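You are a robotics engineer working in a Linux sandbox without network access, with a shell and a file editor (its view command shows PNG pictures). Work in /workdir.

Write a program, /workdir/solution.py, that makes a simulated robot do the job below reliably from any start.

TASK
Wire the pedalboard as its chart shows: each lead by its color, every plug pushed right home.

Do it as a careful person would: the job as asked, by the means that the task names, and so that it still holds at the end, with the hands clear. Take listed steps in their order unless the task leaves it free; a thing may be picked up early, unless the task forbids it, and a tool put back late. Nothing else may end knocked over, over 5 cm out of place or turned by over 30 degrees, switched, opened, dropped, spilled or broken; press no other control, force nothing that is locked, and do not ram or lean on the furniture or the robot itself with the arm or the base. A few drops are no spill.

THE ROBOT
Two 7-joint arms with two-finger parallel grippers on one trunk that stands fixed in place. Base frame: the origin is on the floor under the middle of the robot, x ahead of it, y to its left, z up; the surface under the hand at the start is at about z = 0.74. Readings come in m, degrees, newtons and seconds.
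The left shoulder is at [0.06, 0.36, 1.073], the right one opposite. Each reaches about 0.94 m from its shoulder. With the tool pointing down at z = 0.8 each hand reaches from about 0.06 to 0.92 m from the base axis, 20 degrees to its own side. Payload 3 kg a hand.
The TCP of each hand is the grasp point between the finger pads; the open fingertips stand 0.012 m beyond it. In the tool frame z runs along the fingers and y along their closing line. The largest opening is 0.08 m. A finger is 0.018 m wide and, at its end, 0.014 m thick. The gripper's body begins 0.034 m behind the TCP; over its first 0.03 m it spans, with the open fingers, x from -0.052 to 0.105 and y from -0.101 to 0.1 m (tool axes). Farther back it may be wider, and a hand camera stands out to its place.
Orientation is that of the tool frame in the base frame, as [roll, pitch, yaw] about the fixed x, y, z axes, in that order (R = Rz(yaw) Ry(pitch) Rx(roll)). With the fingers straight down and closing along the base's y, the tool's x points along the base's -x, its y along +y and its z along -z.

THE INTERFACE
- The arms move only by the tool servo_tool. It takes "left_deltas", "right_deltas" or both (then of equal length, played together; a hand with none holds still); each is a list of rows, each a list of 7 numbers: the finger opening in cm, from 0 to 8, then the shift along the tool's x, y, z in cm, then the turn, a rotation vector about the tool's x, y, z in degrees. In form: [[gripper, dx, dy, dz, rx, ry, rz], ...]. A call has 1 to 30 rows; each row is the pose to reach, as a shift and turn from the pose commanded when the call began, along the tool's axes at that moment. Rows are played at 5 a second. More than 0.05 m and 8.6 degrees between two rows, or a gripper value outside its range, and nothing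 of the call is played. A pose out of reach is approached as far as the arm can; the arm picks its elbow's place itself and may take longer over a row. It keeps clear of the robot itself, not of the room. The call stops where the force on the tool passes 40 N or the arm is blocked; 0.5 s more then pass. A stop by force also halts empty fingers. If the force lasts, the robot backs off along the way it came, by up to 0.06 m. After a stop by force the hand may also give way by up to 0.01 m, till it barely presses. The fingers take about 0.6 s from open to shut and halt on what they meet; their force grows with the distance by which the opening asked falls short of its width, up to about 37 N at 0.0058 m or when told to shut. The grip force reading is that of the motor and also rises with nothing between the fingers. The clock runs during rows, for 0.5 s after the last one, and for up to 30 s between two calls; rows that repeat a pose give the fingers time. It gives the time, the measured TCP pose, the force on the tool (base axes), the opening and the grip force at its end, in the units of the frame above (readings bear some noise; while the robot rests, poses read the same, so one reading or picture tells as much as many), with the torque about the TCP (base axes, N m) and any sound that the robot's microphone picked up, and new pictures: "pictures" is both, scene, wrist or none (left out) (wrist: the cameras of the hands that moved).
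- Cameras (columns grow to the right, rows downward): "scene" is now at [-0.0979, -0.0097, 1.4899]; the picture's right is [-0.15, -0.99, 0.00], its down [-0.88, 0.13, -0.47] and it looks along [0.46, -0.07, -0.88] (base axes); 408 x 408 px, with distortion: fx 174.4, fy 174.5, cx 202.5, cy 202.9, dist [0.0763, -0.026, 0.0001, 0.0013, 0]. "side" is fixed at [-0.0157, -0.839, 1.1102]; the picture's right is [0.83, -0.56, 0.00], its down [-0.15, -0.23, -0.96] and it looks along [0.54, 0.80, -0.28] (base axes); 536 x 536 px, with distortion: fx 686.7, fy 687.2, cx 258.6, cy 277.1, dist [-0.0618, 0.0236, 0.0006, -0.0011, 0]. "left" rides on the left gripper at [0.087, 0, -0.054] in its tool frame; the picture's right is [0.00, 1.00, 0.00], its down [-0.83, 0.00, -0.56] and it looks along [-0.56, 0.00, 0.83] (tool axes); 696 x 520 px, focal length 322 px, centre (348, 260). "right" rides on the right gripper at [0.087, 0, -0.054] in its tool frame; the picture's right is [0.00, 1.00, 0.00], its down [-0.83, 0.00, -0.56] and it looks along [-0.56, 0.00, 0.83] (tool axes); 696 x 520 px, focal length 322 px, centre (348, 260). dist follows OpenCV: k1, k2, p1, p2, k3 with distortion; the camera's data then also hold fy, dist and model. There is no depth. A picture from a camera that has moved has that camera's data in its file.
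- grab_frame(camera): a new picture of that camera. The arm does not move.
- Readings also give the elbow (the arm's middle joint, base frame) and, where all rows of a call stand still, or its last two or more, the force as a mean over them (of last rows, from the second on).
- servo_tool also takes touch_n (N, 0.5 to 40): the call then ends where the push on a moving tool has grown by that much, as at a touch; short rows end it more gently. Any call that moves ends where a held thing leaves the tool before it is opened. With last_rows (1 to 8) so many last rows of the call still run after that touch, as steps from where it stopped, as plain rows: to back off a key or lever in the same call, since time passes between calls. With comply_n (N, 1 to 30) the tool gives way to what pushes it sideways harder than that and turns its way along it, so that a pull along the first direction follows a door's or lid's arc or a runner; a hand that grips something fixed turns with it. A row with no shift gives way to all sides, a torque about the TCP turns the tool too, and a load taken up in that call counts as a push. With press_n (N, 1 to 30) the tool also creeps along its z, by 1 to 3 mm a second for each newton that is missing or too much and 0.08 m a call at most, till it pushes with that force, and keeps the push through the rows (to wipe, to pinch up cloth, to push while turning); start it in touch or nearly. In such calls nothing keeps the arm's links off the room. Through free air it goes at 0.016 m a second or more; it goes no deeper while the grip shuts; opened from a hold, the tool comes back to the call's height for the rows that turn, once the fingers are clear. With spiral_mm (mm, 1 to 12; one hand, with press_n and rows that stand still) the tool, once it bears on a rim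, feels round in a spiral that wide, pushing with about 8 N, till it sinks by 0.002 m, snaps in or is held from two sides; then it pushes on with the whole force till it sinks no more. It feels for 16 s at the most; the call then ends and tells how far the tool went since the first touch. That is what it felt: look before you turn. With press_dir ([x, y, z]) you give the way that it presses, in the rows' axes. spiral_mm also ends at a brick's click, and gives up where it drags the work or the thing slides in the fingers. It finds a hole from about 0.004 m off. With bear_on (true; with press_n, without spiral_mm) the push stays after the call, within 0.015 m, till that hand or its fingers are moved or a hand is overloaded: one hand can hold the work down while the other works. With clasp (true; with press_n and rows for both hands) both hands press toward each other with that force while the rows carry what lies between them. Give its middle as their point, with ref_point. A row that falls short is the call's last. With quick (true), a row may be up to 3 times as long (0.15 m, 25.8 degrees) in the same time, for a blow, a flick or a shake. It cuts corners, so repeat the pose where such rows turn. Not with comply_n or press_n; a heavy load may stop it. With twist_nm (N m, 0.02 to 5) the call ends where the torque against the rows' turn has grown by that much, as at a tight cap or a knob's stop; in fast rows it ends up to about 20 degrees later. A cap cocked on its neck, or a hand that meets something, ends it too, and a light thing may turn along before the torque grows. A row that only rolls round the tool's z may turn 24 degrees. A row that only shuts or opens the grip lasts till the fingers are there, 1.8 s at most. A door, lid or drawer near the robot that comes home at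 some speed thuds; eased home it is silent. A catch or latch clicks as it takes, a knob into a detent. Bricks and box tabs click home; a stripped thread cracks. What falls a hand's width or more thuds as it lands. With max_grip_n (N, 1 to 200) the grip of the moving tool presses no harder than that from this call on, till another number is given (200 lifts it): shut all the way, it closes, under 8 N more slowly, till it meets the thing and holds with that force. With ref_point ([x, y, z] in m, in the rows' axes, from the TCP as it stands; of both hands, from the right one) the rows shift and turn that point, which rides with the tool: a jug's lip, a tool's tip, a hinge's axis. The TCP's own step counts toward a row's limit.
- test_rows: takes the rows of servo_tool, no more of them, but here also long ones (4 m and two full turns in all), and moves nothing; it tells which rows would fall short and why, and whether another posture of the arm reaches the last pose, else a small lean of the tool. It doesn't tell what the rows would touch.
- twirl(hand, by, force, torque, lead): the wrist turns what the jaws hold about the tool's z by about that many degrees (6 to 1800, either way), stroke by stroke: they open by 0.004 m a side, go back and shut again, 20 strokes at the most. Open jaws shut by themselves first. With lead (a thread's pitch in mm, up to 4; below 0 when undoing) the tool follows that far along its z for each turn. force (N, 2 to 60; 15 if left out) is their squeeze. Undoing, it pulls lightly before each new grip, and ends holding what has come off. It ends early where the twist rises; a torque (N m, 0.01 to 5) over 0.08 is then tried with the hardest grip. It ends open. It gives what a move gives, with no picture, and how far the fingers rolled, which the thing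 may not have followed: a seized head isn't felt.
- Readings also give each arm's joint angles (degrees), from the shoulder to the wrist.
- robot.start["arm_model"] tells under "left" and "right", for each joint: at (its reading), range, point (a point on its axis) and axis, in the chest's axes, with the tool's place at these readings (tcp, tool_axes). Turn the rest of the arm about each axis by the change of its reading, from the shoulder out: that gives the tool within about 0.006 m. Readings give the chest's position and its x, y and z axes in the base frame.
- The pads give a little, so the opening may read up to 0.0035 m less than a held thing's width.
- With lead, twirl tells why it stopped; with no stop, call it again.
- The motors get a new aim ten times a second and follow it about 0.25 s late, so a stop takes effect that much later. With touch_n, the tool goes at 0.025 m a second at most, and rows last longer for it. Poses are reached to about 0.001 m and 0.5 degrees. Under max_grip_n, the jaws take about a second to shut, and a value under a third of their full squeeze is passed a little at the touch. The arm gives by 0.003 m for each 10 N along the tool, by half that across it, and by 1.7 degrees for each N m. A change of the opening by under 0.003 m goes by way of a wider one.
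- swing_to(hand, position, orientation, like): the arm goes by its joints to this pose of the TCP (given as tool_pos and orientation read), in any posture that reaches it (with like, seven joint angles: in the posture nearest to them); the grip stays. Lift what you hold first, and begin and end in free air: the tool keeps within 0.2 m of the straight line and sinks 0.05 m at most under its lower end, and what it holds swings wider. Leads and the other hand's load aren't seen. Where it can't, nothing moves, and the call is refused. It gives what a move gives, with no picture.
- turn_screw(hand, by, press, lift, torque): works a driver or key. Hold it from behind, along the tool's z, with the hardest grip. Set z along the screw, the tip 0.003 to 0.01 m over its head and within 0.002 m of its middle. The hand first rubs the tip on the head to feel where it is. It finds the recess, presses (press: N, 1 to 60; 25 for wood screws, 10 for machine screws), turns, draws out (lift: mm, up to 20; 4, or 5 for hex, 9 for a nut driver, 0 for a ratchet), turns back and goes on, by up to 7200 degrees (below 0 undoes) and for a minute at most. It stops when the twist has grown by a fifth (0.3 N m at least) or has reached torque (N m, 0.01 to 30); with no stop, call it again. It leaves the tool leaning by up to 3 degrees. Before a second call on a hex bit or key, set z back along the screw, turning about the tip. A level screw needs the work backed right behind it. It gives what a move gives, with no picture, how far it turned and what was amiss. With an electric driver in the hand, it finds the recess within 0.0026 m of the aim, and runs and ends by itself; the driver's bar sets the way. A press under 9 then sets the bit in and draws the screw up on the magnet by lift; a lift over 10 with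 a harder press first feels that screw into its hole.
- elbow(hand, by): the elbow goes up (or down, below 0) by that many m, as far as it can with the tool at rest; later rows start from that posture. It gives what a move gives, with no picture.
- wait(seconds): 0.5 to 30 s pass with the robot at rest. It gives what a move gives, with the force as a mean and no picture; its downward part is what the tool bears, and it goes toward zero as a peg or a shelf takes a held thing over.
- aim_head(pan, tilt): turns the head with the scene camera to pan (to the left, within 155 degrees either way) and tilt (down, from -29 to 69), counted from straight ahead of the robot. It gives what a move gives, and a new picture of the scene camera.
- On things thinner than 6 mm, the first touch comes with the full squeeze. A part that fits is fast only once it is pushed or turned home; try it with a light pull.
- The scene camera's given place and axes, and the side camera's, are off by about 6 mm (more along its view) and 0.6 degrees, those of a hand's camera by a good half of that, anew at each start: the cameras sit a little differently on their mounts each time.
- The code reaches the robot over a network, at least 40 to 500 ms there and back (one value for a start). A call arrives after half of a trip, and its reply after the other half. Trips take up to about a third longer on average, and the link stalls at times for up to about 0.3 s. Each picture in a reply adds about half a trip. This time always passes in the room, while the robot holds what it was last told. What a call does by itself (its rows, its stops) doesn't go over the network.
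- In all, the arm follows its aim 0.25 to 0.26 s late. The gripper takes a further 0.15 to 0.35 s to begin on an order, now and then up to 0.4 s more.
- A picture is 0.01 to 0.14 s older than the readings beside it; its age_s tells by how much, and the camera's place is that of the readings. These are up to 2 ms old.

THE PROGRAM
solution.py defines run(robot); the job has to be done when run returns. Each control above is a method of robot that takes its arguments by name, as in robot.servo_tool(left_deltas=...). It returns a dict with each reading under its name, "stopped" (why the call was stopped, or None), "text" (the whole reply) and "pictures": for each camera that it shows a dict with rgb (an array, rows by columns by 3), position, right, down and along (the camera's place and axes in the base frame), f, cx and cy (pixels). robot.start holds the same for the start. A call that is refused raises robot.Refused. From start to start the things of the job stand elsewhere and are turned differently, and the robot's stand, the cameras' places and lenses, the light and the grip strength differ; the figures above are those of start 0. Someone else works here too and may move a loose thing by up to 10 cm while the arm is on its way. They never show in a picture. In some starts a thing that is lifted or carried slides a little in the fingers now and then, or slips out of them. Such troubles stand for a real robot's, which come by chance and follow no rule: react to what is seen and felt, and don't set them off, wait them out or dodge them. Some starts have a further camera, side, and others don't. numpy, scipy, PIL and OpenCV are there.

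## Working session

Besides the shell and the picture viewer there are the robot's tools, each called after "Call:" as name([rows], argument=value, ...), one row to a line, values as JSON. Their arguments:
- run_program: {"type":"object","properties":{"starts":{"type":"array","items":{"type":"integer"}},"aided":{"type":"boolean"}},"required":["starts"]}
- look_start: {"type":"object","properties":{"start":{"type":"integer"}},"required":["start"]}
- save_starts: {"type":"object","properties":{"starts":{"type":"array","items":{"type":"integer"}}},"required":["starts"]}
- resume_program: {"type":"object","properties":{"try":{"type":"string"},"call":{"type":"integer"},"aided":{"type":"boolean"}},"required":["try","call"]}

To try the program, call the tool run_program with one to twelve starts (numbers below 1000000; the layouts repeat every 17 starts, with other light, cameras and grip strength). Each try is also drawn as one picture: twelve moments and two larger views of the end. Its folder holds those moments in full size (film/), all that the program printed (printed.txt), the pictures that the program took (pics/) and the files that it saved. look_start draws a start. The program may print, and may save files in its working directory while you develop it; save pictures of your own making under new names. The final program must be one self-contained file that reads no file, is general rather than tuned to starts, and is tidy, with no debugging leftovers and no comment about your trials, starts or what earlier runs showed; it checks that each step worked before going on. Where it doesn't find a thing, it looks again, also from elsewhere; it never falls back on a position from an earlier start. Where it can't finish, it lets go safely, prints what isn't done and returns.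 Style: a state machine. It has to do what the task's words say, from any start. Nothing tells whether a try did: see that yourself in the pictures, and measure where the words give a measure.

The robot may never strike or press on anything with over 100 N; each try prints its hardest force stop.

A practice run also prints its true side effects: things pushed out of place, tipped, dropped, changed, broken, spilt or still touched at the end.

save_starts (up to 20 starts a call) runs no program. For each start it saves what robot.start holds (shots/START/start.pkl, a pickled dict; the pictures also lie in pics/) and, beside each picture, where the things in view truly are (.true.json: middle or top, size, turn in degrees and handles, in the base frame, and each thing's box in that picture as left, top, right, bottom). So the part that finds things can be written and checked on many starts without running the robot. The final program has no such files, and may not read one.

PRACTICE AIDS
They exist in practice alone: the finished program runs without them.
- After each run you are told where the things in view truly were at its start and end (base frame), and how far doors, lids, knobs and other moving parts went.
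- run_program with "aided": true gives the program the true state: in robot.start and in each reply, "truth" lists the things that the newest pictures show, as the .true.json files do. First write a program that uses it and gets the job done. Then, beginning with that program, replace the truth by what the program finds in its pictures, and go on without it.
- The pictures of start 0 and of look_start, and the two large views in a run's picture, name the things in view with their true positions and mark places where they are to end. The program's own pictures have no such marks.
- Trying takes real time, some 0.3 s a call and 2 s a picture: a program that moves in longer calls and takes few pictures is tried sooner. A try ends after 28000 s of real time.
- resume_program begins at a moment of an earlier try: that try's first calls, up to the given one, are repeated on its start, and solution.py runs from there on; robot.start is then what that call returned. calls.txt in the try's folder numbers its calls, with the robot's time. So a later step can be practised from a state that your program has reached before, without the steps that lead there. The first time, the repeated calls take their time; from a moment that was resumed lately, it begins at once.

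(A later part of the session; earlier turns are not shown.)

```bash
cd /workdir && cat src/a_head.py src/m_arms.py
```

```text
"""Wire a pedalboard as its chart shows.

A state machine calibrates the hand cameras on the jacks, reads the chart, and then, plug by
plug, looks at the table, picks a plug up, measures how it sits in the fingers and pushes it
home. Lengths are in metres and angles in degrees.
"""
import collections
import functools
import itertools
from dataclasses import dataclass, replace

import cv2
import numpy as np
from scipy import ndimage
from scipy.optimize import least_squares
from scipy.spatial.transform import Rotation

HANDS = ("left", "right")
UP = np.array([0.0, 0.0, 1.0])
TABLE_Z = 0.74


# ---------------------------------------------------------------- the things of the job

@dataclass(frozen=True)
class PlugShape:
    """A plug along its axis: a black cone at the cable, a coloured body, a metal pin."""
    body: float
    radius: float
    pin: float
    pin_radius: float
    cable_radius: float
    rounding: float
    cone: float = 0.0109
    cone_radius: float = 0.00403


AUDIO = PlugShape(0.034, 0.0067, 0.029, 0.0032, 0.00223, 0.00135)
DC = PlugShape(0.027, 0.00547, 0.009, 0.00275, 0.00162, 0.0007)
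LEAD_SHAPE = {"orange": AUDIO, "blue": AUDIO, "green": AUDIO, "white": DC, "purple": DC, "red": DC}
CABLE_LENGTH = {"orange": 0.18, "blue": 0.31, "green": 0.18, "white": 0.30, "purple": 0.30, "red": 0.37}
HUE = {"red": 0.0, "orange": 24.0, "yellow": 47.0, "green": 125.0, "blue": 218.0, "purple": 272.0}

# The board's frame has its origin at the middle jack, x into the pedals and y to the left.
JACKS = (("fuzz in", 0.256, AUDIO), ("fuzz out", 0.194, AUDIO),
         ("tremolo in", 0.149, AUDIO), ("tremolo DC", 0.118, DC), ("tremolo out", 0.087, AUDIO),
         ("9 V", 0.038, DC), ("12 V", 0.0, DC), ("18 V", -0.038, DC),
         ("chorus in", -0.087, AUDIO), ("chorus DC", -0.118, DC), ("chorus out", -0.149, AUDIO),
         ("delay in", -0.194, AUDIO), ("delay DC", -0.225, DC), ("delay out", -0.256, AUDIO))
JACK_Y = np.array([jack[1] for jack in JACKS])
JACK_HEIGHT = 0.046
SINKS_IN = 0.0018
PEDALS = (("red", 0.225), ("yellow", 0.118), ("blue", -0.118), ("green", -0.225))
PEDAL_TOP = 0.020
KNOB_TOP = 0.036


# ---------------------------------------------------------------- geometry

def turn(axis, angle):
    cos, sin = np.cos(np.radians(angle)), np.sin(np.radians(angle))
    return np.array({"x": [[1, 0, 0], [0, cos, -sin], [0, sin, cos]],
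                     "y": [[cos, 0, sin], [0, 1, 0], [-sin, 0, cos]],
                     "z": [[cos, -sin, 0], [sin, cos, 0], [0, 0, 1]]}[axis])


def tool_axes(yaw, tilt=0.0, roll=0.0):
    """Fingers down, the camera looking towards `yaw`; tilt swings the fingers forward."""
    return turn("z", yaw) @ turn("x", roll) @ turn("y", -tilt) @ np.diag([-1.0, 1.0, -1.0])


def direction(yaw, pitch=0.0):
    yaw, pitch = np.radians(yaw), np.radians(pitch)
    return np.array([np.cos(yaw) * np.cos(pitch), np.sin(yaw) * np.cos(pitch), np.sin(pitch)])


def level(yaws):
    return np.stack([np.cos(np.radians(yaws)), np.sin(np.radians(yaws))], -1)


def bearing(vectors):
    return np.degrees(np.arctan2(vectors[..., 1], vectors[..., 0]))


def wrap(angle):
    return (angle + 180.0) % 360.0 - 180.0


def unit(vector):
    return vector / np.linalg.norm(vector, axis=-1, keepdims=True)


def grid(*ranges):
    """All combinations of the given values, in the last axis."""
    return np.stack(np.meshgrid(*ranges, indexing="ij"), -1)


class Board:
    def __init__(self, x, y, z, yaw):
        self.origin = np.array([x, y, z], float)
        self.yaw = float(yaw)
        self.axes = turn("z", yaw)

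    def to_base(self, points):
        return self.origin + np.asarray(points, float) @ self.axes.T

    def to_board(self, points):
        return (np.asarray(points, float) - self.origin) @ self.axes

    def jack(self, index):
        return self.origin + np.multiply.outer(JACK_Y[index], self.axes[:, 1])


# ---------------------------------------------------------------- cameras

class Camera:
    """A hand's camera: where it sits in the tool frame, and its colour cast."""

    def __init__(self, picture, tcp, axes):
        self.f = picture["f"]
        self.centre = np.array([picture["cx"], picture["cy"]]) - 0.5
        self.given_place = axes.T @ (np.array(picture["position"]) - tcp)
        given = np.column_stack([picture[key] for key in ("right", "down", "along")])
        self.given_axes = Rotation.from_matrix(axes.T @ given).as_matrix()
        self.white = np.full(3, 160.0, np.float32)
        self.correct(np.zeros(6))

    def correct(self, error):
        self.error = np.array(error)
        self.place = self.given_place + error[:3]
        self.axes = Rotation.from_rotvec(error[3:]).as_matrix() @ self.given_axes


class View:
    """A picture of a hand's camera, with the tool's pose when it was taken."""

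    def __init__(self, camera, rgb, tcp, axes, opening):
        self.camera, self.rgb, self.tcp, self.axes, self.opening = camera, rgb, tcp, axes, opening
        self.free = self.finger_mask()

    @property
    def eye(self):
        return self.tcp + self.axes @ self.camera.place

    @property
    def image(self):
        """Colours relative to that of the table."""
        return self.rgb.astype(np.float32) / self.camera.white

    def project(self, points):
        local = (np.asarray(points) - self.eye) @ (self.axes @ self.camera.axes)
        return self.camera.centre + self.camera.f * local[..., :2] / np.maximum(local[..., 2:], 1e-3)

    def ray(self, pixels):
        flat = (np.asarray(pixels, float) - self.camera.centre) / self.camera.f
        local = np.concatenate([flat, np.ones_like(flat[..., :1])], -1)
        return local @ (self.axes @ self.camera.axes).T

    def finger_mask(self):
        """1 where the picture shows the room, 0 where the hand's own fingers may be."""
        mask = np.ones(self.rgb.shape[:2], np.uint8)
        margin = 0.0005 if self.camera.error.any() else 0.004
        for side in (-1, 1):
            def slab(inner, outer, z):
                ys = side * (self.opening / 2 + np.array([inner - margin, outer + margin]))
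                return grid([-0.0095, 0.0095], ys, [z]).reshape(-1, 3)
            pad = [slab(0.0, 0.015, 0.012 + margin), slab(0.0, 0.015, -0.009 - margin)]
            shank = [slab(0.008, 0.016, -0.008), slab(0.008, 0.030, -0.026), slab(0.006, 0.030, -0.04)]
            for part in (pad, shank):
                pixels = self.project(self.tcp + np.vstack(part) @ self.axes.T)
                cv2.fillConvexPoly(mask, cv2.convexHull(np.round(pixels).astype(np.int32)), 0)
        return mask

    def sample(self, points, image=None):
        """Colours at a 2-D array of points, and which of these the picture shows."""
        pixels = self.project(points).astype(np.float32)
        return lookup(self.image if image is None else image, pixels), lookup(self.free, pixels) > 0


def lookup(image, pixels):
    return cv2.remap(image, np.ascontiguousarray(pixels, np.float32), None, cv2.INTER_LINEAR)


def disc(size):
    return cv2.getStructuringElement(cv2.MORPH_ELLIPSE, (size, size))


def ramp(value, low, high):
    return np.clip((value - low) / (high - low), 0.0, 1.0)


def colour_share(image, colour):
    """How surely each pixel has this saturated colour, from 0 to 1."""
    hue, saturation, value = np.moveaxis(cv2.cvtColor(image, cv2.COLOR_RGB2HSV), -1, 0)
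    width = 11.0 if colour in ("red", "orange", "yellow") else 26.0
    pale = 0.42 if colour == "orange" else 0.25
    off = np.abs(wrap(hue - HUE[colour]))
    return ramp(off, 1.3 * width, 0.8 * width) * ramp(saturation, pale, pale + 0.25) * ramp(value, 0.06, 0.14)


def set_white(view):
    """Takes the camera's white from the grey that fills most of a picture of the table."""
    pixels = view.rgb[view.free > 0][::7].astype(np.float32)
    pixels = pixels[pixels.min(1) > 0.8 * np.median(pixels.min(1))]
    cast = np.log(pixels[:, [0, 2]] / pixels[:, 1:2])
    counts, red, blue = np.histogram2d(*cast.T, bins=60, range=[[-0.3, 0.3], [-0.45, 0.3]])
    i, j = np.unravel_index(ndimage.gaussian_filter(counts, 1.5).argmax(), counts.shape)
    near = np.hypot(cast[:, 0] - red[i], cast[:, 1] - blue[j]) < 0.05
    view.camera.white = np.median(pixels[near], 0).astype(np.float32)


# ---------------------------------------------------------------- moving the arms

@dataclass(frozen=True)
class Pose:
    """A pose of the tool. The yaw is not wrapped, so it tells which way the wrist has turned."""
    position: np.ndarray
    yaw: float
    tilt: float = 0.0
    roll: float = 0.0

    @property
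    def axes(self):
        return tool_axes(self.yaw, self.tilt, self.roll)

    @property
    def values(self):
        return np.r_[self.position, self.yaw, self.tilt, self.roll]

    @staticmethod
    def of(values):
        return Pose(np.array(values[:3]), *values[3:])

    def at(self, position):
        return Pose(np.array(position, float), self.yaw, self.tilt, self.roll)

    def shifted(self, shift):
        return self.at(self.position + shift)

    def at_height(self, z):
        return self.at([self.position[0], self.position[1], z])


class Chain:
    """An arm's joints: which posture, with the elbow on top, puts the tool at a pose."""

    def __init__(self, model, chest, chest_axes):
        self.zero = np.radians(model["at"])
        self.limits = np.radians(np.array(model["range"]) + [6.0, -6.0])
        self.points = chest + np.array(model["point"]) @ chest_axes
        self.axes = unit(np.array(model["axis"]) @ chest_axes)
        self.tcp = chest + np.array(model["tcp"]) @ chest_axes
        self.tool = Rotation.from_matrix((np.array(model["tool_axes"]) @ chest_axes).T).as_matrix()

    def frame(self, joints):
        position, axes = self.tcp, self.tool
        turns = Rotation.from_rotvec(self.axes * (joints - self.zero)[:, None]).as_matrix()
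        for point, rotation in zip(self.points[::-1], turns[::-1]):
            position, axes = point + rotation @ (position - point), rotation @ axes
        return position, axes

    def posture(self, pose):
        """The joint angles for this pose, or None if it is out of reach."""
        out = pose.position - self.points[0]
        sense = np.sign(self.axes[0, 2])
        guess = np.radians([sense * bearing(out), 25.0, 0.0, 115.0, 0.0, 30.0, sense * (bearing(out) - pose.yaw)])
        low, high = self.limits.T
        if np.linalg.norm(out) > 0.93 or np.abs(np.clip(guess, low, high) - guess).max() > 0.9:
            return None
        axes = pose.axes

        def misses(joints):
            position, reached = self.frame(joints)
            return np.r_[100 * (position - pose.position), 20 * (reached - axes).ravel(), 0.3 * joints[2], 0.15 * joints[4]]

        for roll in (0.0, 0.8, -0.8):
            start = np.clip(guess + [0, 0, 0, 0, roll, 0, -roll], low + 0.01, high - 0.01)
            fit = least_squares(misses, start, bounds=(low, high), max_nfev=40, xtol=1e-4, ftol=1e-4)
            if np.linalg.norm(fit.fun[:12]) < 0.2:
                return np.degrees(fit.x)
        return None

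    def strain(self, poses):
        """How awkward the worst of these poses is for the arm: about 1 at the most, or infinite."""
        worst = 0.0
        for pose in poses:
            joints = self.posture(pose)
            if joints is None:
                return np.inf
            worst = max(worst, abs(joints[2]) / 45.0, (75.0 - joints[3]) / 45.0, (joints[3] - 135.0) / 28.0, (12.0 - joints[5]) / 50.0)
        return worst


class Arms:
    """Moves the hands to poses in the base frame and keeps the latest readings."""

    def __init__(self, robot):
        self.robot = robot
        self.reading = robot.start
        self.heard = ""
        self.aim = {hand: self.pose(hand, 0.0) for hand in HANDS}
        self.opening = {hand: min(self.width(hand), 0.08) for hand in HANDS}
        self.cameras = {hand: Camera(robot.start["pictures"][hand], *self.frame(hand)) for hand in HANDS}
        chest = np.array(robot.start["chest position"]), np.array(robot.start["chest axes"])
        self.chains = {hand: Chain(robot.start["arm_model"][hand], *chest) for hand in HANDS}

    def frame(self, hand):
        axes = Rotation.from_euler("xyz", self.reading[hand + "_orientation"], degrees=True).as_matrix()
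        return np.array(self.reading[hand + "_tool_pos"], float), axes

    def pose(self, hand, near_yaw=None):
        position, axes = self.frame(hand)
        near_yaw = self.aim[hand].yaw if near_yaw is None else near_yaw
        yaw, roll, pitch = Rotation.from_matrix(axes @ tool_axes(0.0).T).as_euler("ZXY", degrees=True)
        return Pose(position, near_yaw + wrap(yaw - near_yaw), -pitch, roll)

    def width(self, hand):
        return self.reading[hand + "_grip_width"]

    def force(self, hand):
        return np.array(self.reading.get(hand + "_mean force", self.reading[hand + "_wrist_force"]), float)

    def view(self, hand):
        """The picture of this hand's camera from the last move, or else a new one."""
        picture = self.reading["pictures"].get(hand) or self.robot.grab_frame(camera=hand)["pictures"][hand]
        return View(self.cameras[hand], np.asarray(picture["rgb"]), *self.frame(hand), self.width(hand))

    def rows(self, hand, poses):
        aim = self.aim[hand]
        axes = aim.axes
        return [[100 * self.opening[hand], *map(float, 100 * axes.T @ (pose.position - aim.position)),
                 *map(float, Rotation.from_matrix(axes.T @ pose.axes).as_rotvec(degrees=True))] for pose in poses]

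    def path(self, start, goals, step, swing):
        """Poses in short steps through the goals."""
        poses = []
        for goal in goals:
            change = goal.values - start.values
            count = int(max(1, np.ceil(np.linalg.norm(change[:3]) / step), np.ceil(np.linalg.norm(change[3:]) / swing)))
            poses += [Pose.of(start.values + change * k / count) for k in range(1, count + 1)]
            start = goal
        return poses

    def swing(self, hand, goal):
        """Goes through free air to the goal, ending with the elbow on top."""
        like = self.chains[hand].posture(goal)
        if like is None:
            return False
        orientation = Rotation.from_matrix(goal.axes).as_euler("xyz", degrees=True)
        try:
            self.reading = self.robot.swing_to(hand=hand, position=goal.position.tolist(),
                                               orientation=orientation.tolist(), like=like.tolist())
        except self.robot.Refused as refusal:  #DEV
            dev("   !! swing refused", hand, refusal)  #DEV
            return self.move(hand, goal)  #DEV
        except self.robot.Refused:
            return self.move(hand, goal)
        return self.note_aim(hand, [goal])

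    def move(self, hand, *goals, opening=None, **options):
        if opening is not None:
            self.opening[hand] = opening
        return self.move_both({hand: goals or [self.aim[hand]]}, **options)

    def move_both(self, goals, step=0.04, swing=8.0, rest=0, look=False, **options):
        """Plays the hands' paths together. True if nothing stopped them and they arrived."""
        paths = {hand: self.path(self.aim[hand], way, step, swing) for hand, way in goals.items()}
        count = max(map(len, paths.values())) + max(rest, 2 * look)
        paths = {hand: path + path[-1:] * (count - len(path)) for hand, path in paths.items()}
        self.heard = ""
        for first in range(0, count, 30):
            parts = {hand: path[first:first + 30] for hand, path in paths.items()}
            rows = {hand + "_deltas": self.rows(hand, part) for hand, part in parts.items()}
            pictures = "wrist" if look and first + 30 >= count else "none"
            self.reading = self.robot.servo_tool(pictures=pictures, **rows, **options)
            self.heard += str(self.reading.get("heard", ""))
            arrived = [self.note_aim(hand, part) for hand, part in parts.items()]
            if not all(arrived):
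                return False
        return True

    def settle(self, hand, goal, tolerance, **options):
        """Moves to the goal and corrects by the readings till the tool is there."""
        arrived = self.move(hand, goal, rest=1, **options)
        for _ in range(3):
            miss = goal.values - self.pose(hand).values
            if not arrived or (np.linalg.norm(miss[:3]) < tolerance and np.abs(miss[3:]).max() < 0.5):
                break
            arrived = self.move(hand, Pose.of(self.aim[hand].values + miss), rest=1, **options)
        return arrived

    def relax(self, hand):
        """Gives way until the tool presses on nothing."""
        for _ in range(4):
            if np.linalg.norm(self.force(hand)) < 3.0:
                break
            self.move(hand, self.aim[hand].shifted(0.00035 * self.force(hand)), rest=1)
        self.aim[hand] = self.pose(hand)

    def note_aim(self, hand, poses):
        """Follows the pose that the robot was last told to reach. False if it did not get there."""
        goal = poses[-1]
        if self.reading["stopped"]:
            position = self.frame(hand)[0]
            self.aim[hand] = self.pose(hand, min(poses, key=lambda p: np.linalg.norm(p.position - position)).yaw)
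            return False
        pose = self.pose(hand, goal.yaw)
        miss = pose.values - goal.values
        load = np.linalg.norm(self.force(hand))
        if np.linalg.norm(miss[:3]) > 0.006 + 0.0005 * load or np.abs(miss[3:]).max() > 3.0:
            self.aim[hand] = pose
            return False
        self.aim[hand] = Pose.of(goal.values + (0.3 * miss if load < 2.0 else 0.0))
        return True
```

```bash
cd /workdir && cat src/n_grasps.py src/o_ways.py src/p_plan.py
```

```text
# ---------------------------------------------------------------- choosing a grasp

FINGER_TIP = 0.012
FINGER_HALF_WIDTH = 0.009
FINGER_THICKNESS = 0.014
SKEWS = (0, -12, 12, -24, 24, -34, 34, -43, 43, -51, 51, -58, 58, -64, 64)
TILTS = (4.0, 14.0, 24.0)


@functools.lru_cache
def hand_points(opening):
    """Points on the underside of the hand and its camera, in the tool frame."""
    inner, outer = opening / 2, opening / 2 + FINGER_THICKNESS
    parts = [grid([-0.009, 0.009], [-outer, -inner, inner, outer], [FINGER_TIP, -0.008]),
             grid([-0.009, 0.009], [-outer - 0.014, outer + 0.014], [-0.026]),
             grid([-0.015, 0.015], np.linspace(-0.088, 0.088, 19), [-0.034]),
             grid([-0.022, 0.022], np.linspace(-0.102, 0.102, 21), [-0.048, -0.065]),
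             grid([-0.052, -0.03], [-0.02, 0.0, 0.02], [-0.04, -0.06]),
             grid([0.092], [-0.016, 0.0, 0.016], [-0.046]),
             grid([0.114], [-0.016, 0.0, 0.016], [-0.062])]
    return np.vstack([part.reshape(-1, 3) for part in parts])


def clearance(board, plugged, pose, opening):
    """The least distance from the hand to the pedals, their knobs and the plugs in their jacks."""
    boxes = [(-0.006, 0.15, -0.285, 0.285, -0.016), (0.0, 0.13, -0.275, 0.275, PEDAL_TOP),
             (0.014, 0.13, 0.07, 0.275, KNOB_TOP), (0.014, 0.13, -0.275, -0.07, KNOB_TOP)]
    for index in plugged:
        _, y, shape = JACKS[index]
        boxes.append((-shape.body - shape.cone, 0.0, y - shape.radius, y + shape.radius, shape.radius))
    x0, x1, y0, y1, top = np.array(boxes).T
    x, y, z = board.to_board(pose.position + hand_points(round(opening, 3)) @ pose.axes.T).T[..., None]
    gaps = np.stack([np.maximum(x0 - x, x - x1), np.maximum(y0 - y, y - y1), z - top])
    return float((np.linalg.norm(np.maximum(gaps, 0.0), axis=0) + np.minimum(gaps.max(0), 0.0)).min())


@dataclass(frozen=True)
class Grasp:
    """Where the fingers go down: round a plug's "body", its "cable" or a "seated" plug, or shut, to "rake".

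    They meet the lead at `point`, so far `behind` the plug's middle; `skew` is the angle by
    which the lead runs to their left there.
    """
    kind: str
    plug: Plug
    point: np.ndarray
    pose: Pose
    opening: float
    behind: float = 0.0
    skew: float = 0.0
    cost: float = 0.0

    def turned(self, angle):
        return replace(self, plug=replace(self.plug, yaw=self.plug.yaw + angle), pose=replace(self.pose, yaw=self.pose.yaw + angle))


def grasp_pose(board, point, yaw, tilt, above=0.0008):
    """The pose that has this point well on the pads, with the fingertips at least so far above the table."""
    pose = Pose(point, yaw, tilt)
    fingers = pose.axes[:, 2]
    table_z = board.origin[2] - JACK_HEIGHT + 0.0007
    lowest = table_z + above + FINGER_TIP * abs(fingers[2]) + FINGER_HALF_WIDTH * abs(pose.axes[2, 0])
    return pose.at(point - max(0.004, (lowest - point[2]) / abs(fingers[2])) * fingers)


def straddle(shape, behind, skew):
    """The least opening that lets the fingers down beside a lead which lies skew between them."""
    half = shape.body / 2
    spots = np.arange(-behind - 0.06, half + shape.pin, 0.001)
    radii = np.select([spots > half, spots > -half, spots > -half - shape.cone],
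                      [shape.pin_radius, shape.radius, shape.cone_radius], shape.cable_radius + 0.001)
    outline = np.column_stack([np.tile(spots + behind, 2), np.r_[radii, -radii]]) @ turn("z", skew)[:2, :2].T
    return 2 * np.abs(outline[np.abs(outline[:, 0]) < FINGER_HALF_WIDTH + 0.0015, 1]).max()


class Grasps:
    """The ways to get hold of one plug, each with a cost for what may go wrong."""

    def __init__(self, plug, table):
        self.plug, self.table = plug, table
        self.obstacles = table.obstacles(plug)

    def in_the_way(self, point, yaw, opening):
        """How surely each layer of obstacles lies between the open fingers, and how surely beneath them."""
        sides = np.arange(0.00075, opening / 2 + FINGER_THICKNESS + 0.001, 0.0015)
        spots = grid(np.r_[-sides, sides], np.arange(-0.0105, 0.011, 0.0015), [0.0])[:, :, 0]
        areas = self.table.at(self.obstacles, point + spots[..., [1, 0, 2]] @ turn("z", yaw).T).sum(1)
        inner = np.abs(spots[:, 0, 0]) < opening / 2 - 0.0005
        return ramp(areas[inner].sum(0), 2.0, 9.0), ramp(areas[~inner].sum(0), 2.0, 9.0)

    def fit(self, grasp, lean=0.0, above=0.0008):
        """The grasp at the least tilt that keeps the hand off the board; nothing if there is none."""
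        board, plugged = self.table.board, self.table.plugged
        fits = []
        for tilt in TILTS:
            pose = grasp_pose(board, grasp.point, grasp.pose.yaw, np.clip(tilt + lean, -15.0, TILTS[-1]), above if tilt == TILTS[0] else 0.0008)
            room = clearance(board, plugged, pose, grasp.opening)
            if room >= 0.003:
                extra = (0.03 if above < 0.001 else 0.1) * (tilt - TILTS[0]) + 100 * max(0.0, 0.009 - room)
                fits.append(replace(grasp, pose=pose, cost=float(grasp.cost + extra)))
            if room > 0.009:
                break
        return sorted(fits, key=lambda fit: fit.cost)[:1]

    def of_body(self):
        plug, shape = self.plug, self.plug.shape
        if not plug.score:
            return []
        top = grid(np.linspace(-0.002, 0.002, 3), np.arange(-shape.body / 2 - 0.006, shape.body / 2, 0.001), [0.0])[:, :, 0]
        covered = self.table.at(self.obstacles, plug.centre + top[..., [1, 0, 2]] @ turn("z", plug.yaw).T)[..., 1].sum()
        options = []
        for skew, shift, spare in itertools.product(SKEWS, (0.0, -0.004, 0.004), (0.007, 0.004, 0.0025)):
            behind = 0.002 + shift - 0.004 * (skew / 60) ** 2
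            cost = abs(skew) / 25 + 60 * abs(shift) + 0.005 / spare - 0.7 + 5.0 * ramp(covered, 3.0, 7.0)
            opening = straddle(shape, behind, skew) + 2 * spare
            if opening > 0.08 or (options and cost > min(grasp.cost for grasp in options) + 3.5):
                continue
            point, yaw = plug.along(-behind), plug.yaw - skew
            between, beneath = self.in_the_way(point, yaw, opening)
            if max(between[0], beneath[0]) == 0:
                lying = max(between[1], beneath[1])
                cost += (1.5 if shape is AUDIO else 2.5) * lying + 6.0 * between[2] + 2.5 * beneath[2]
                grasp = Grasp("body", plug, point, Pose(point, yaw), opening, behind, skew, cost)
                options += self.fit(grasp, plug.pitch * np.cos(np.radians(skew)), 0.0037 if lying > 0.5 else 0.0008)
        return options

    def on_cable(self, cable):
        """For spots of the cable that lie low: how far behind the plug's middle, the point, and the way to the plug."""
        plug, board = self.plug, self.table.board
        jacks = [board.jack(index) for index, colour in self.table.plugged.items() if colour == plug.colour]
        for index in range(3, min(len(cable) - 2, 29), 2):
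            yaw = plug.yaw + wrap(bearing(cable[index - 2] - cable[index + 2]) - plug.yaw)
            if all(np.linalg.norm((cable[index] - jack)[:2]) > 0.14 for jack in jacks):
                yield plug.shape.body / 2 + plug.shape.cone + index * TRACE_STEP, cable[index], yaw

    def of_cable(self, cable):
        plug, options = self.plug, []
        for (behind, point, yaw), skew, spare in itertools.product(self.on_cable(cable), (0, -30, 30, -51, 51), (0.006, 0.0035)):
            opening = straddle(plug.shape, behind, skew) + 2 * spare
            between, beneath = self.in_the_way(point, yaw - skew, opening)
            if opening <= 0.08 and max(*between[:2], *beneath[:2]) < 0.3:
                cost = 3.5 + 12 * behind + abs(skew) / 25 + 0.004 / spare + 6.0 * between[2] + 2.5 * beneath[2]
                options += self.fit(Grasp("cable", plug, point, Pose(point, yaw - skew), opening, behind, skew, cost))
        return options

    def rakes(self, cable):
        board, options = self.table.board, []
        for behind, point, yaw in itertools.islice(self.on_cable(cable), 5):
            x, y, z = board.to_board(point)
            if x > -0.075 and abs(np.sin(np.radians(yaw - board.yaw))) > 0.7:
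                start, ahead = board.to_base([min(x + 0.014, -0.016), y, z]), yaw + wrap(board.yaw - yaw)
                pose = grasp_pose(board, start, ahead, TILTS[-1])
                _, beneath = self.in_the_way(start, ahead, 0.0)
                if beneath[0] == 0 and clearance(board, self.table.plugged, pose, 0.0) > 0.003:
                    cost = 4.0 + 12 * behind + 2.0 * beneath[1] + 4.0 * beneath[2]
                    options.append(Grasp("rake", self.plug, point, pose, 0.0, behind, 0.0, cost))
        return options


# ---------------------------------------------------------------- where to carry a plug

CARRY_HEIGHT = 0.095
STIFF_LENGTH = 0.06


def root_at(jack):
    """Where the cable leaves a plug in this jack, in the board's frame."""
    shape = JACKS[jack][2]
    return np.array([-shape.body - shape.cone, JACK_Y[jack]])


def final_bend(first, second):
    """By how much a cable turns on its way from one jack to the other."""
    return -180.0 if JACK_Y[second] > JACK_Y[first] else 180.0


def turn_left(spots, yaws, first, second):
    """The yaws, from the board's, of plugs whose cable comes from `first`, counted so that no loop is left at 0."""
    chord = wrap(bearing(spots - root_at(first)) - 180.0)
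    return chord + wrap(yaws - 180.0 - chord) - final_bend(first, second)


def arc_end(length, bends):
    """Where a cable that leaves the pedals squarely ends if it bends evenly."""
    bends = np.radians(bends)
    return -length * np.stack([np.sinc(bends / np.pi), bends / 2 * np.sinc(bends / 2 / np.pi) ** 2], -1)


def spot_costs(table, crowding, spots, yaws):
    """How hard plugs would be to pick up from these spots of the board's frame."""
    lack = spots[:, 0] + 0.07 + 0.045 * np.abs(np.sin(np.radians(yaws)))
    points = table.board.to_base(np.c_[spots, 0 * yaws])
    return table.at(crowding, points) + 5.0 * ramp(lack, -0.02, 0.06) + 20.0 * ramp(np.abs(spots[:, 1]), 0.3, 0.4)


def drag(tail, board, ways):
    """Follows a lead's other plug on its leash; `ways` hold x, y, height and yaw of the carried one.

    Gives the tail's tracks, its last yaws, and the least share of the leash that was drawn out.
    """
    leash = CABLE_LENGTH[tail.colour] + 2 * tail.shape.cone + tail.shape.body - STIFF_LENGTH
    spots = np.tile(board.to_board(tail.centre)[:2], (len(ways), 1))
    pointing = np.tile(level(tail.yaw - board.yaw), (len(ways), 1))
    tracks, drawn = [spots], np.ones(len(ways))
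    for leg, share in itertools.product(range(ways.shape[1] - 1), np.linspace(0.125, 1.0, 8)):
        hand = (1 - share) * ways[:, leg] + share * ways[:, leg + 1]
        away = spots - hand[:, :2] + STIFF_LENGTH * level(hand[:, 3])
        distance = np.linalg.norm(away, axis=1)
        pull = np.maximum(distance - 0.97 * np.sqrt(leash ** 2 - hand[:, 2] ** 2), 0.0)[:, None]
        spots, pointing = spots - pull * unit(away), unit(pointing + pull / 0.03 * unit(away))
        drawn = np.minimum(drawn, np.hypot(distance, hand[:, 2]) / leash)
        tracks.append(spots)
    return np.stack(tracks, 1), bearing(pointing), drawn


def first_ways(table, tail, start, goal, jacks):
    """Ways for a loose lead's first plug, with their costs, the best first; they differ in where they drag its tail.

    `jacks` are the jacks for this plug and for the tail.
    """
    board, length = table.board, CABLE_LENGTH[tail.colour]
    start, goal = (np.r_[board.to_board(pose.position)[:2], CARRY_HEIGHT, pose.yaw - board.yaw] for pose in (start, goal))
    heights = np.unique(np.maximum(np.array([0.0, 0.5, 0.7, 0.85]) * length, CARRY_HEIGHT))
    vias = grid([-0.12, -0.16, -0.2], np.arange(-0.28, 0.281, 0.04), heights, [(start[3] + goal[3]) / 2]).reshape(-1, 4)
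    vias = vias[table.at(table.margin, board.to_base(vias[:, :3] * [1, 1, 0])) > 0.04]
    home = goal + [0.045, 0.0, JACK_HEIGHT - CARRY_HEIGHT, 0.0]
    ways = np.stack(np.broadcast_arrays(start, start, np.vstack([(start + goal) / 2, vias]), goal, home), 1)
    ways[:, 1, 2] = np.maximum(0.6 * ways[:, 2, 2], CARRY_HEIGHT)
    tracks, yaws, drawn = drag(tail, board, ways)
    spots = tracks[:, -1]
    loops = table.at(np.max([0 * table.margin, *table.raised.values()], 0), board.to_base(np.dstack([tracks, 0 * tracks[..., :1]])))
    costs = (spot_costs(table, table.crowding(tail, 0.018), spots, yaws) + 4.0 * ramp(drawn, 0.75, 0.3) + 1.0 * loops.max(1)
             + 3.0 * ramp(np.abs(turn_left(spots, yaws, *jacks)), 140.0, 210.0)
             + 3.0 * ramp(np.abs(wrap(yaws - bearing(spots - root_at(jacks[0])))), 60.0, 130.0)
             + 2.5 * np.linalg.norm(np.diff(ways[..., :3], axis=1), axis=-1).sum(1))
    for index in np.argsort(costs)[:25]:
        first_ways.tail = spots[index] * 1000, round(yaws[index]), "%.2f" % drawn[index]  #DEV
        yield float(costs[index]), [Pose(board.to_base([x, y, height - JACK_HEIGHT]), board.yaw + yaw) for x, y, height, yaw in ways[index, 1:3]]


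def u_turn(board, length, start, goal, bend):
    """A way along which a cable that is plugged in bends as an even arc. `bend` is its bend at the start."""
    shares = np.linspace(0.0, 1.0, 9)
    arc = arc_end(length, bend + shares * (goal.yaw - start.yaw))
    bulges = (arc - arc[0] - np.outer(shares, arc[-1] - arc[0])) @ board.axes[:, :2].T
    return [Pose.of(start.values + share * (goal.values - start.values)).shifted(0.7 * bulge) for share, bulge in zip(shares, bulges)]


# ---------------------------------------------------------------- choosing what to do next

SIDE = {"left": 1.0, "right": -1.0}
OTHER = {"left": "right", "right": "left"}
TRAVEL_Z = 0.89
CARRY_Z = TABLE_Z + CARRY_HEIGHT
HOVER_Z = 0.82


@dataclass
class Errand:
    """One plug on its way to a jack, or, if not `direct`, only to a better place on the table."""
    hand: str
    grasp: Grasp
    jack: int
    direct: bool
    lap: float = 0.0
    hold: np.ndarray = None
    origin: Pose = None
    misses: int = 0

    @property
    def plug(self):
        return self.grasp.plug


def top_view(grasp):
    """The pose that has the hand's camera right above the grasp."""
    return Pose(grasp.point + 0.07 * direction(grasp.pose.yaw), grasp.pose.yaw, -15.0).at_height(TRAVEL_Z)


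def at_jack(board, jack, gap=0.0):
    return Pose(board.to_base([-0.012 - gap, JACK_Y[jack], 0.007]), board.yaw, TILTS[0])


class Planner:
    """Weighs the errands that the table allows. `failures` are the grasps that went wrong so far."""

    def __init__(self, table, wiring, chains, failures):
        self.table, self.board, self.wiring, self.chains, self.failures = table, table.board, wiring, chains, failures
        for colour in wiring:
            table.find_plugs(colour, len(self.open_jacks(colour)))

    def open_jacks(self, colour):
        return [jack for jack in self.wiring[colour] if jack not in self.table.plugged]

    def other_jack(self, colour, jack):
        return sum(self.wiring[colour]) - jack

    def setbacks(self, colour):
        return sum(failure.plug.colour == colour for failure in self.failures)

    def ranked(self, grasps):
        """The best grasp of each kind and skew, those like earlier failures at a higher cost."""
        def cost(grasp):
            return grasp.cost + 3.0 * sum(np.linalg.norm(grasp.point - failure.point) < 0.01 and grasp.kind == failure.kind
                                          and abs(wrap(grasp.pose.yaw - failure.pose.yaw)) < 15 for failure in self.failures)
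        best = {}
        for grasp in sorted((replace(grasp, cost=cost(grasp)) for grasp in grasps), key=lambda grasp: grasp.cost):
            best.setdefault((grasp.kind, grasp.skew), grasp)
        return list(best.values())

    def tail_of(self, plug):
        others = [other for other in self.table.plugs[plug.colour] if not other.same_as(plug)]
        if others:
            return max(others, key=lambda other: np.linalg.norm(other.centre - plug.centre))
        return self.table.plug_at_end(plug.colour, self.table.cable_of(plug))

    def first_ways(self, plug, start, goal, jack):
        return first_ways(self.table, self.tail_of(plug), start, goal, (jack, self.other_jack(plug.colour, jack)))

    def lead_rank(self, colour):
        """Leads go first that lie near the board or on top, and whose loop will cover no other plug."""
        table, (first, second) = self.table, JACK_Y[self.wiring[colour]]
        own = table.plugs[colour]
        spots = [self.board.to_board(plug.centre) for plug in itertools.chain(*table.plugs.values()) if plug.colour != colour]
        covered = sum(x > -0.17 and (y - first) * (y - second) < 0.003 for x, y, _ in spots)
        crossed = table.at(table.obstacles(own[0]), table.cable_of(own[0]))[:, :2].max() > 0.7
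        return 40 * min(0.2, *(-self.board.to_board(plug.centre)[0] for plug in own)) + 2.0 * covered + 1.0 * crossed

    def choices(self, colour):
        """The grasps for the next plug of this lead, each with its rank and its jack."""
        table, board, jacks = self.table, self.board, self.open_jacks(colour)
        plugs, first = table.plugs[colour], self.other_jack(colour, jacks[0])
        if len(jacks) == 1 and not plugs:
            plugs = [table.plug_at_end(colour, table.cable_from(first))]
        lead_rank = self.lead_rank(colour) if len(jacks) == 2 and plugs else -3.0
        for plug in plugs:
            spot, yaw = board.to_board(plug.centre)[:2], wrap(plug.yaw - board.yaw)
            plug = replace(plug, yaw=board.yaw + (turn_left(spot, yaw, first, jacks[0]) if len(jacks) == 1 else yaw))
            options, cable = Grasps(plug, table), table.cable_of(plug)
            grasps = self.ranked(options.of_body() + options.of_cable(cable) + options.rakes(cable))
            for jack in jacks:
                rank = lead_rank
                if len(jacks) == 2:
                    rank += next(self.first_ways(plug, Pose(plug.centre, plug.yaw), at_jack(board, jack, 0.06), jack))[0]
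                dev("  ", colour, jack, plug_text(board, plug), "%.1f" % rank, grasp_text(grasps[0]) if grasps else None)  #DEV
                yield from ((rank + 1.5 * self.setbacks(colour) + grasp.cost, grasp, jack) for grasp in grasps)

    def errands(self, grasp, jack):
        """The errands of the hands that can do this grasp, each with what it adds to the rank."""
        laps = [0.0, -360.0 * np.sign(grasp.pose.yaw)] if abs(grasp.pose.yaw) > 150 else [0.0]
        for hand, lap in itertools.product(HANDS, laps):
            turned = grasp.turned(lap)
            strain = self.chains[hand].strain([turned.pose, top_view(turned)])
            if strain < 1.0:
                direct = grasp.kind == "body" and not lap and self.chains[hand].strain([at_jack(self.board, jack)]) < 1.0
                detour = grasp.kind == "body" and not direct
                yield 4.0 * detour + 0.5 * strain + 0.2 * (0.5 - SIDE[hand] * grasp.point[1]), Errand(hand, turned, jack, direct, lap)

    def next_errand(self):
        choices = [choice for colour in self.wiring if self.open_jacks(colour) for choice in self.choices(colour)]
        least, best = np.inf, None
        for rank, grasp, jack in sorted(choices, key=lambda choice: choice[0]):
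            if rank + 0.4 > least:
                break
            for extra, errand in self.errands(grasp, jack):
                if rank + extra < least:
                    least, best = rank + extra, errand
        return best

    def way(self, errand, start, goal, to_jack):
        """The poses through which the held plug goes from start to goal."""
        colour, board = errand.plug.colour, self.board
        first = self.other_jack(colour, errand.jack)
        if first in self.table.plugged:
            bend = final_bend(first, errand.jack) + start.yaw - errand.lap - board.yaw
            return u_turn(board, CABLE_LENGTH[colour], start, goal, bend)
        for _, vias in self.first_ways(errand.plug, start, goal, errand.jack) if to_jack else ():
            if self.chains[errand.hand].strain(vias) < 1.0:
                dev("   via", board.to_board(vias[1].position) * 1000 + [0, 0, 46], "tail", *first_ways.tail)  #DEV
                return [*(replace(via, tilt=start.tilt) for via in vias), goal]
        return [goal]

    def resting_place(self, errand, here):
        """A pose that lays the held plug on a clear spot from which it can go to its jack; None if there is none."""
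        plug, board, ahead = errand.plug, self.board, errand.hold[0]
        first = self.other_jack(plug.colour, errand.jack)
        poses = grid(np.arange(-0.25, -0.085, 0.01), np.arange(-0.3, 0.301, 0.015), np.arange(-150.0, 151.0, 20.0)).reshape(-1, 3)
        spots, yaws = poses[:, :2], poses[:, 2]
        fingers = spots - ahead * level(yaws)
        costs = (spot_costs(self.table, self.table.crowding(plug, 0.005), spots, yaws) + 0.012 * np.maximum(np.abs(yaws) - 70, 0)
                 + 6.0 * np.linalg.norm(fingers - board.to_board(here.position)[:2], axis=1)
                 + (0.005 + 0.2 * abs(ahead)) * np.abs(yaws + board.yaw + errand.lap - here.yaw))
        for grasp in [errand.grasp, *self.failures]:
            costs += 2.0 * ramp(np.linalg.norm(spots - board.to_board(grasp.plug.centre)[:2], axis=1), 0.03, 0.01)
        if first in self.table.plugged:
            length = CABLE_LENGTH[plug.colour] + plug.shape.cone + plug.shape.body / 2
            costs += 15.0 * np.linalg.norm(spots - root_at(first) - arc_end(length, final_bend(first, errand.jack) + yaws), axis=1)
            costs += 100.0 * (np.linalg.norm(fingers - root_at(first), axis=1) > 0.88 * (length - ahead))
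        for index in np.argsort(costs)[:150:2]:
            again = Pose(board.to_base([*spots[index], 0.014 - JACK_HEIGHT]), board.yaw + yaws[index], TILTS[0])
            place = replace(again.at(board.to_base([*fingers[index], 0.0])), yaw=again.yaw + errand.lap, tilt=here.tilt)
            place = place.at_height(errand.origin.position[2])
            if (clearance(board, self.table.plugged, place, 0.04) > 0.012 and self.chains[errand.hand].strain([place]) < 1.0
                    and any(chain.strain([again, at_jack(board, errand.jack)]) < 0.9 for chain in self.chains.values())):
                dev("   place", spots[index] * 1000, yaws[index], "%.1f" % costs[index])  #DEV
                return place
        return None
```

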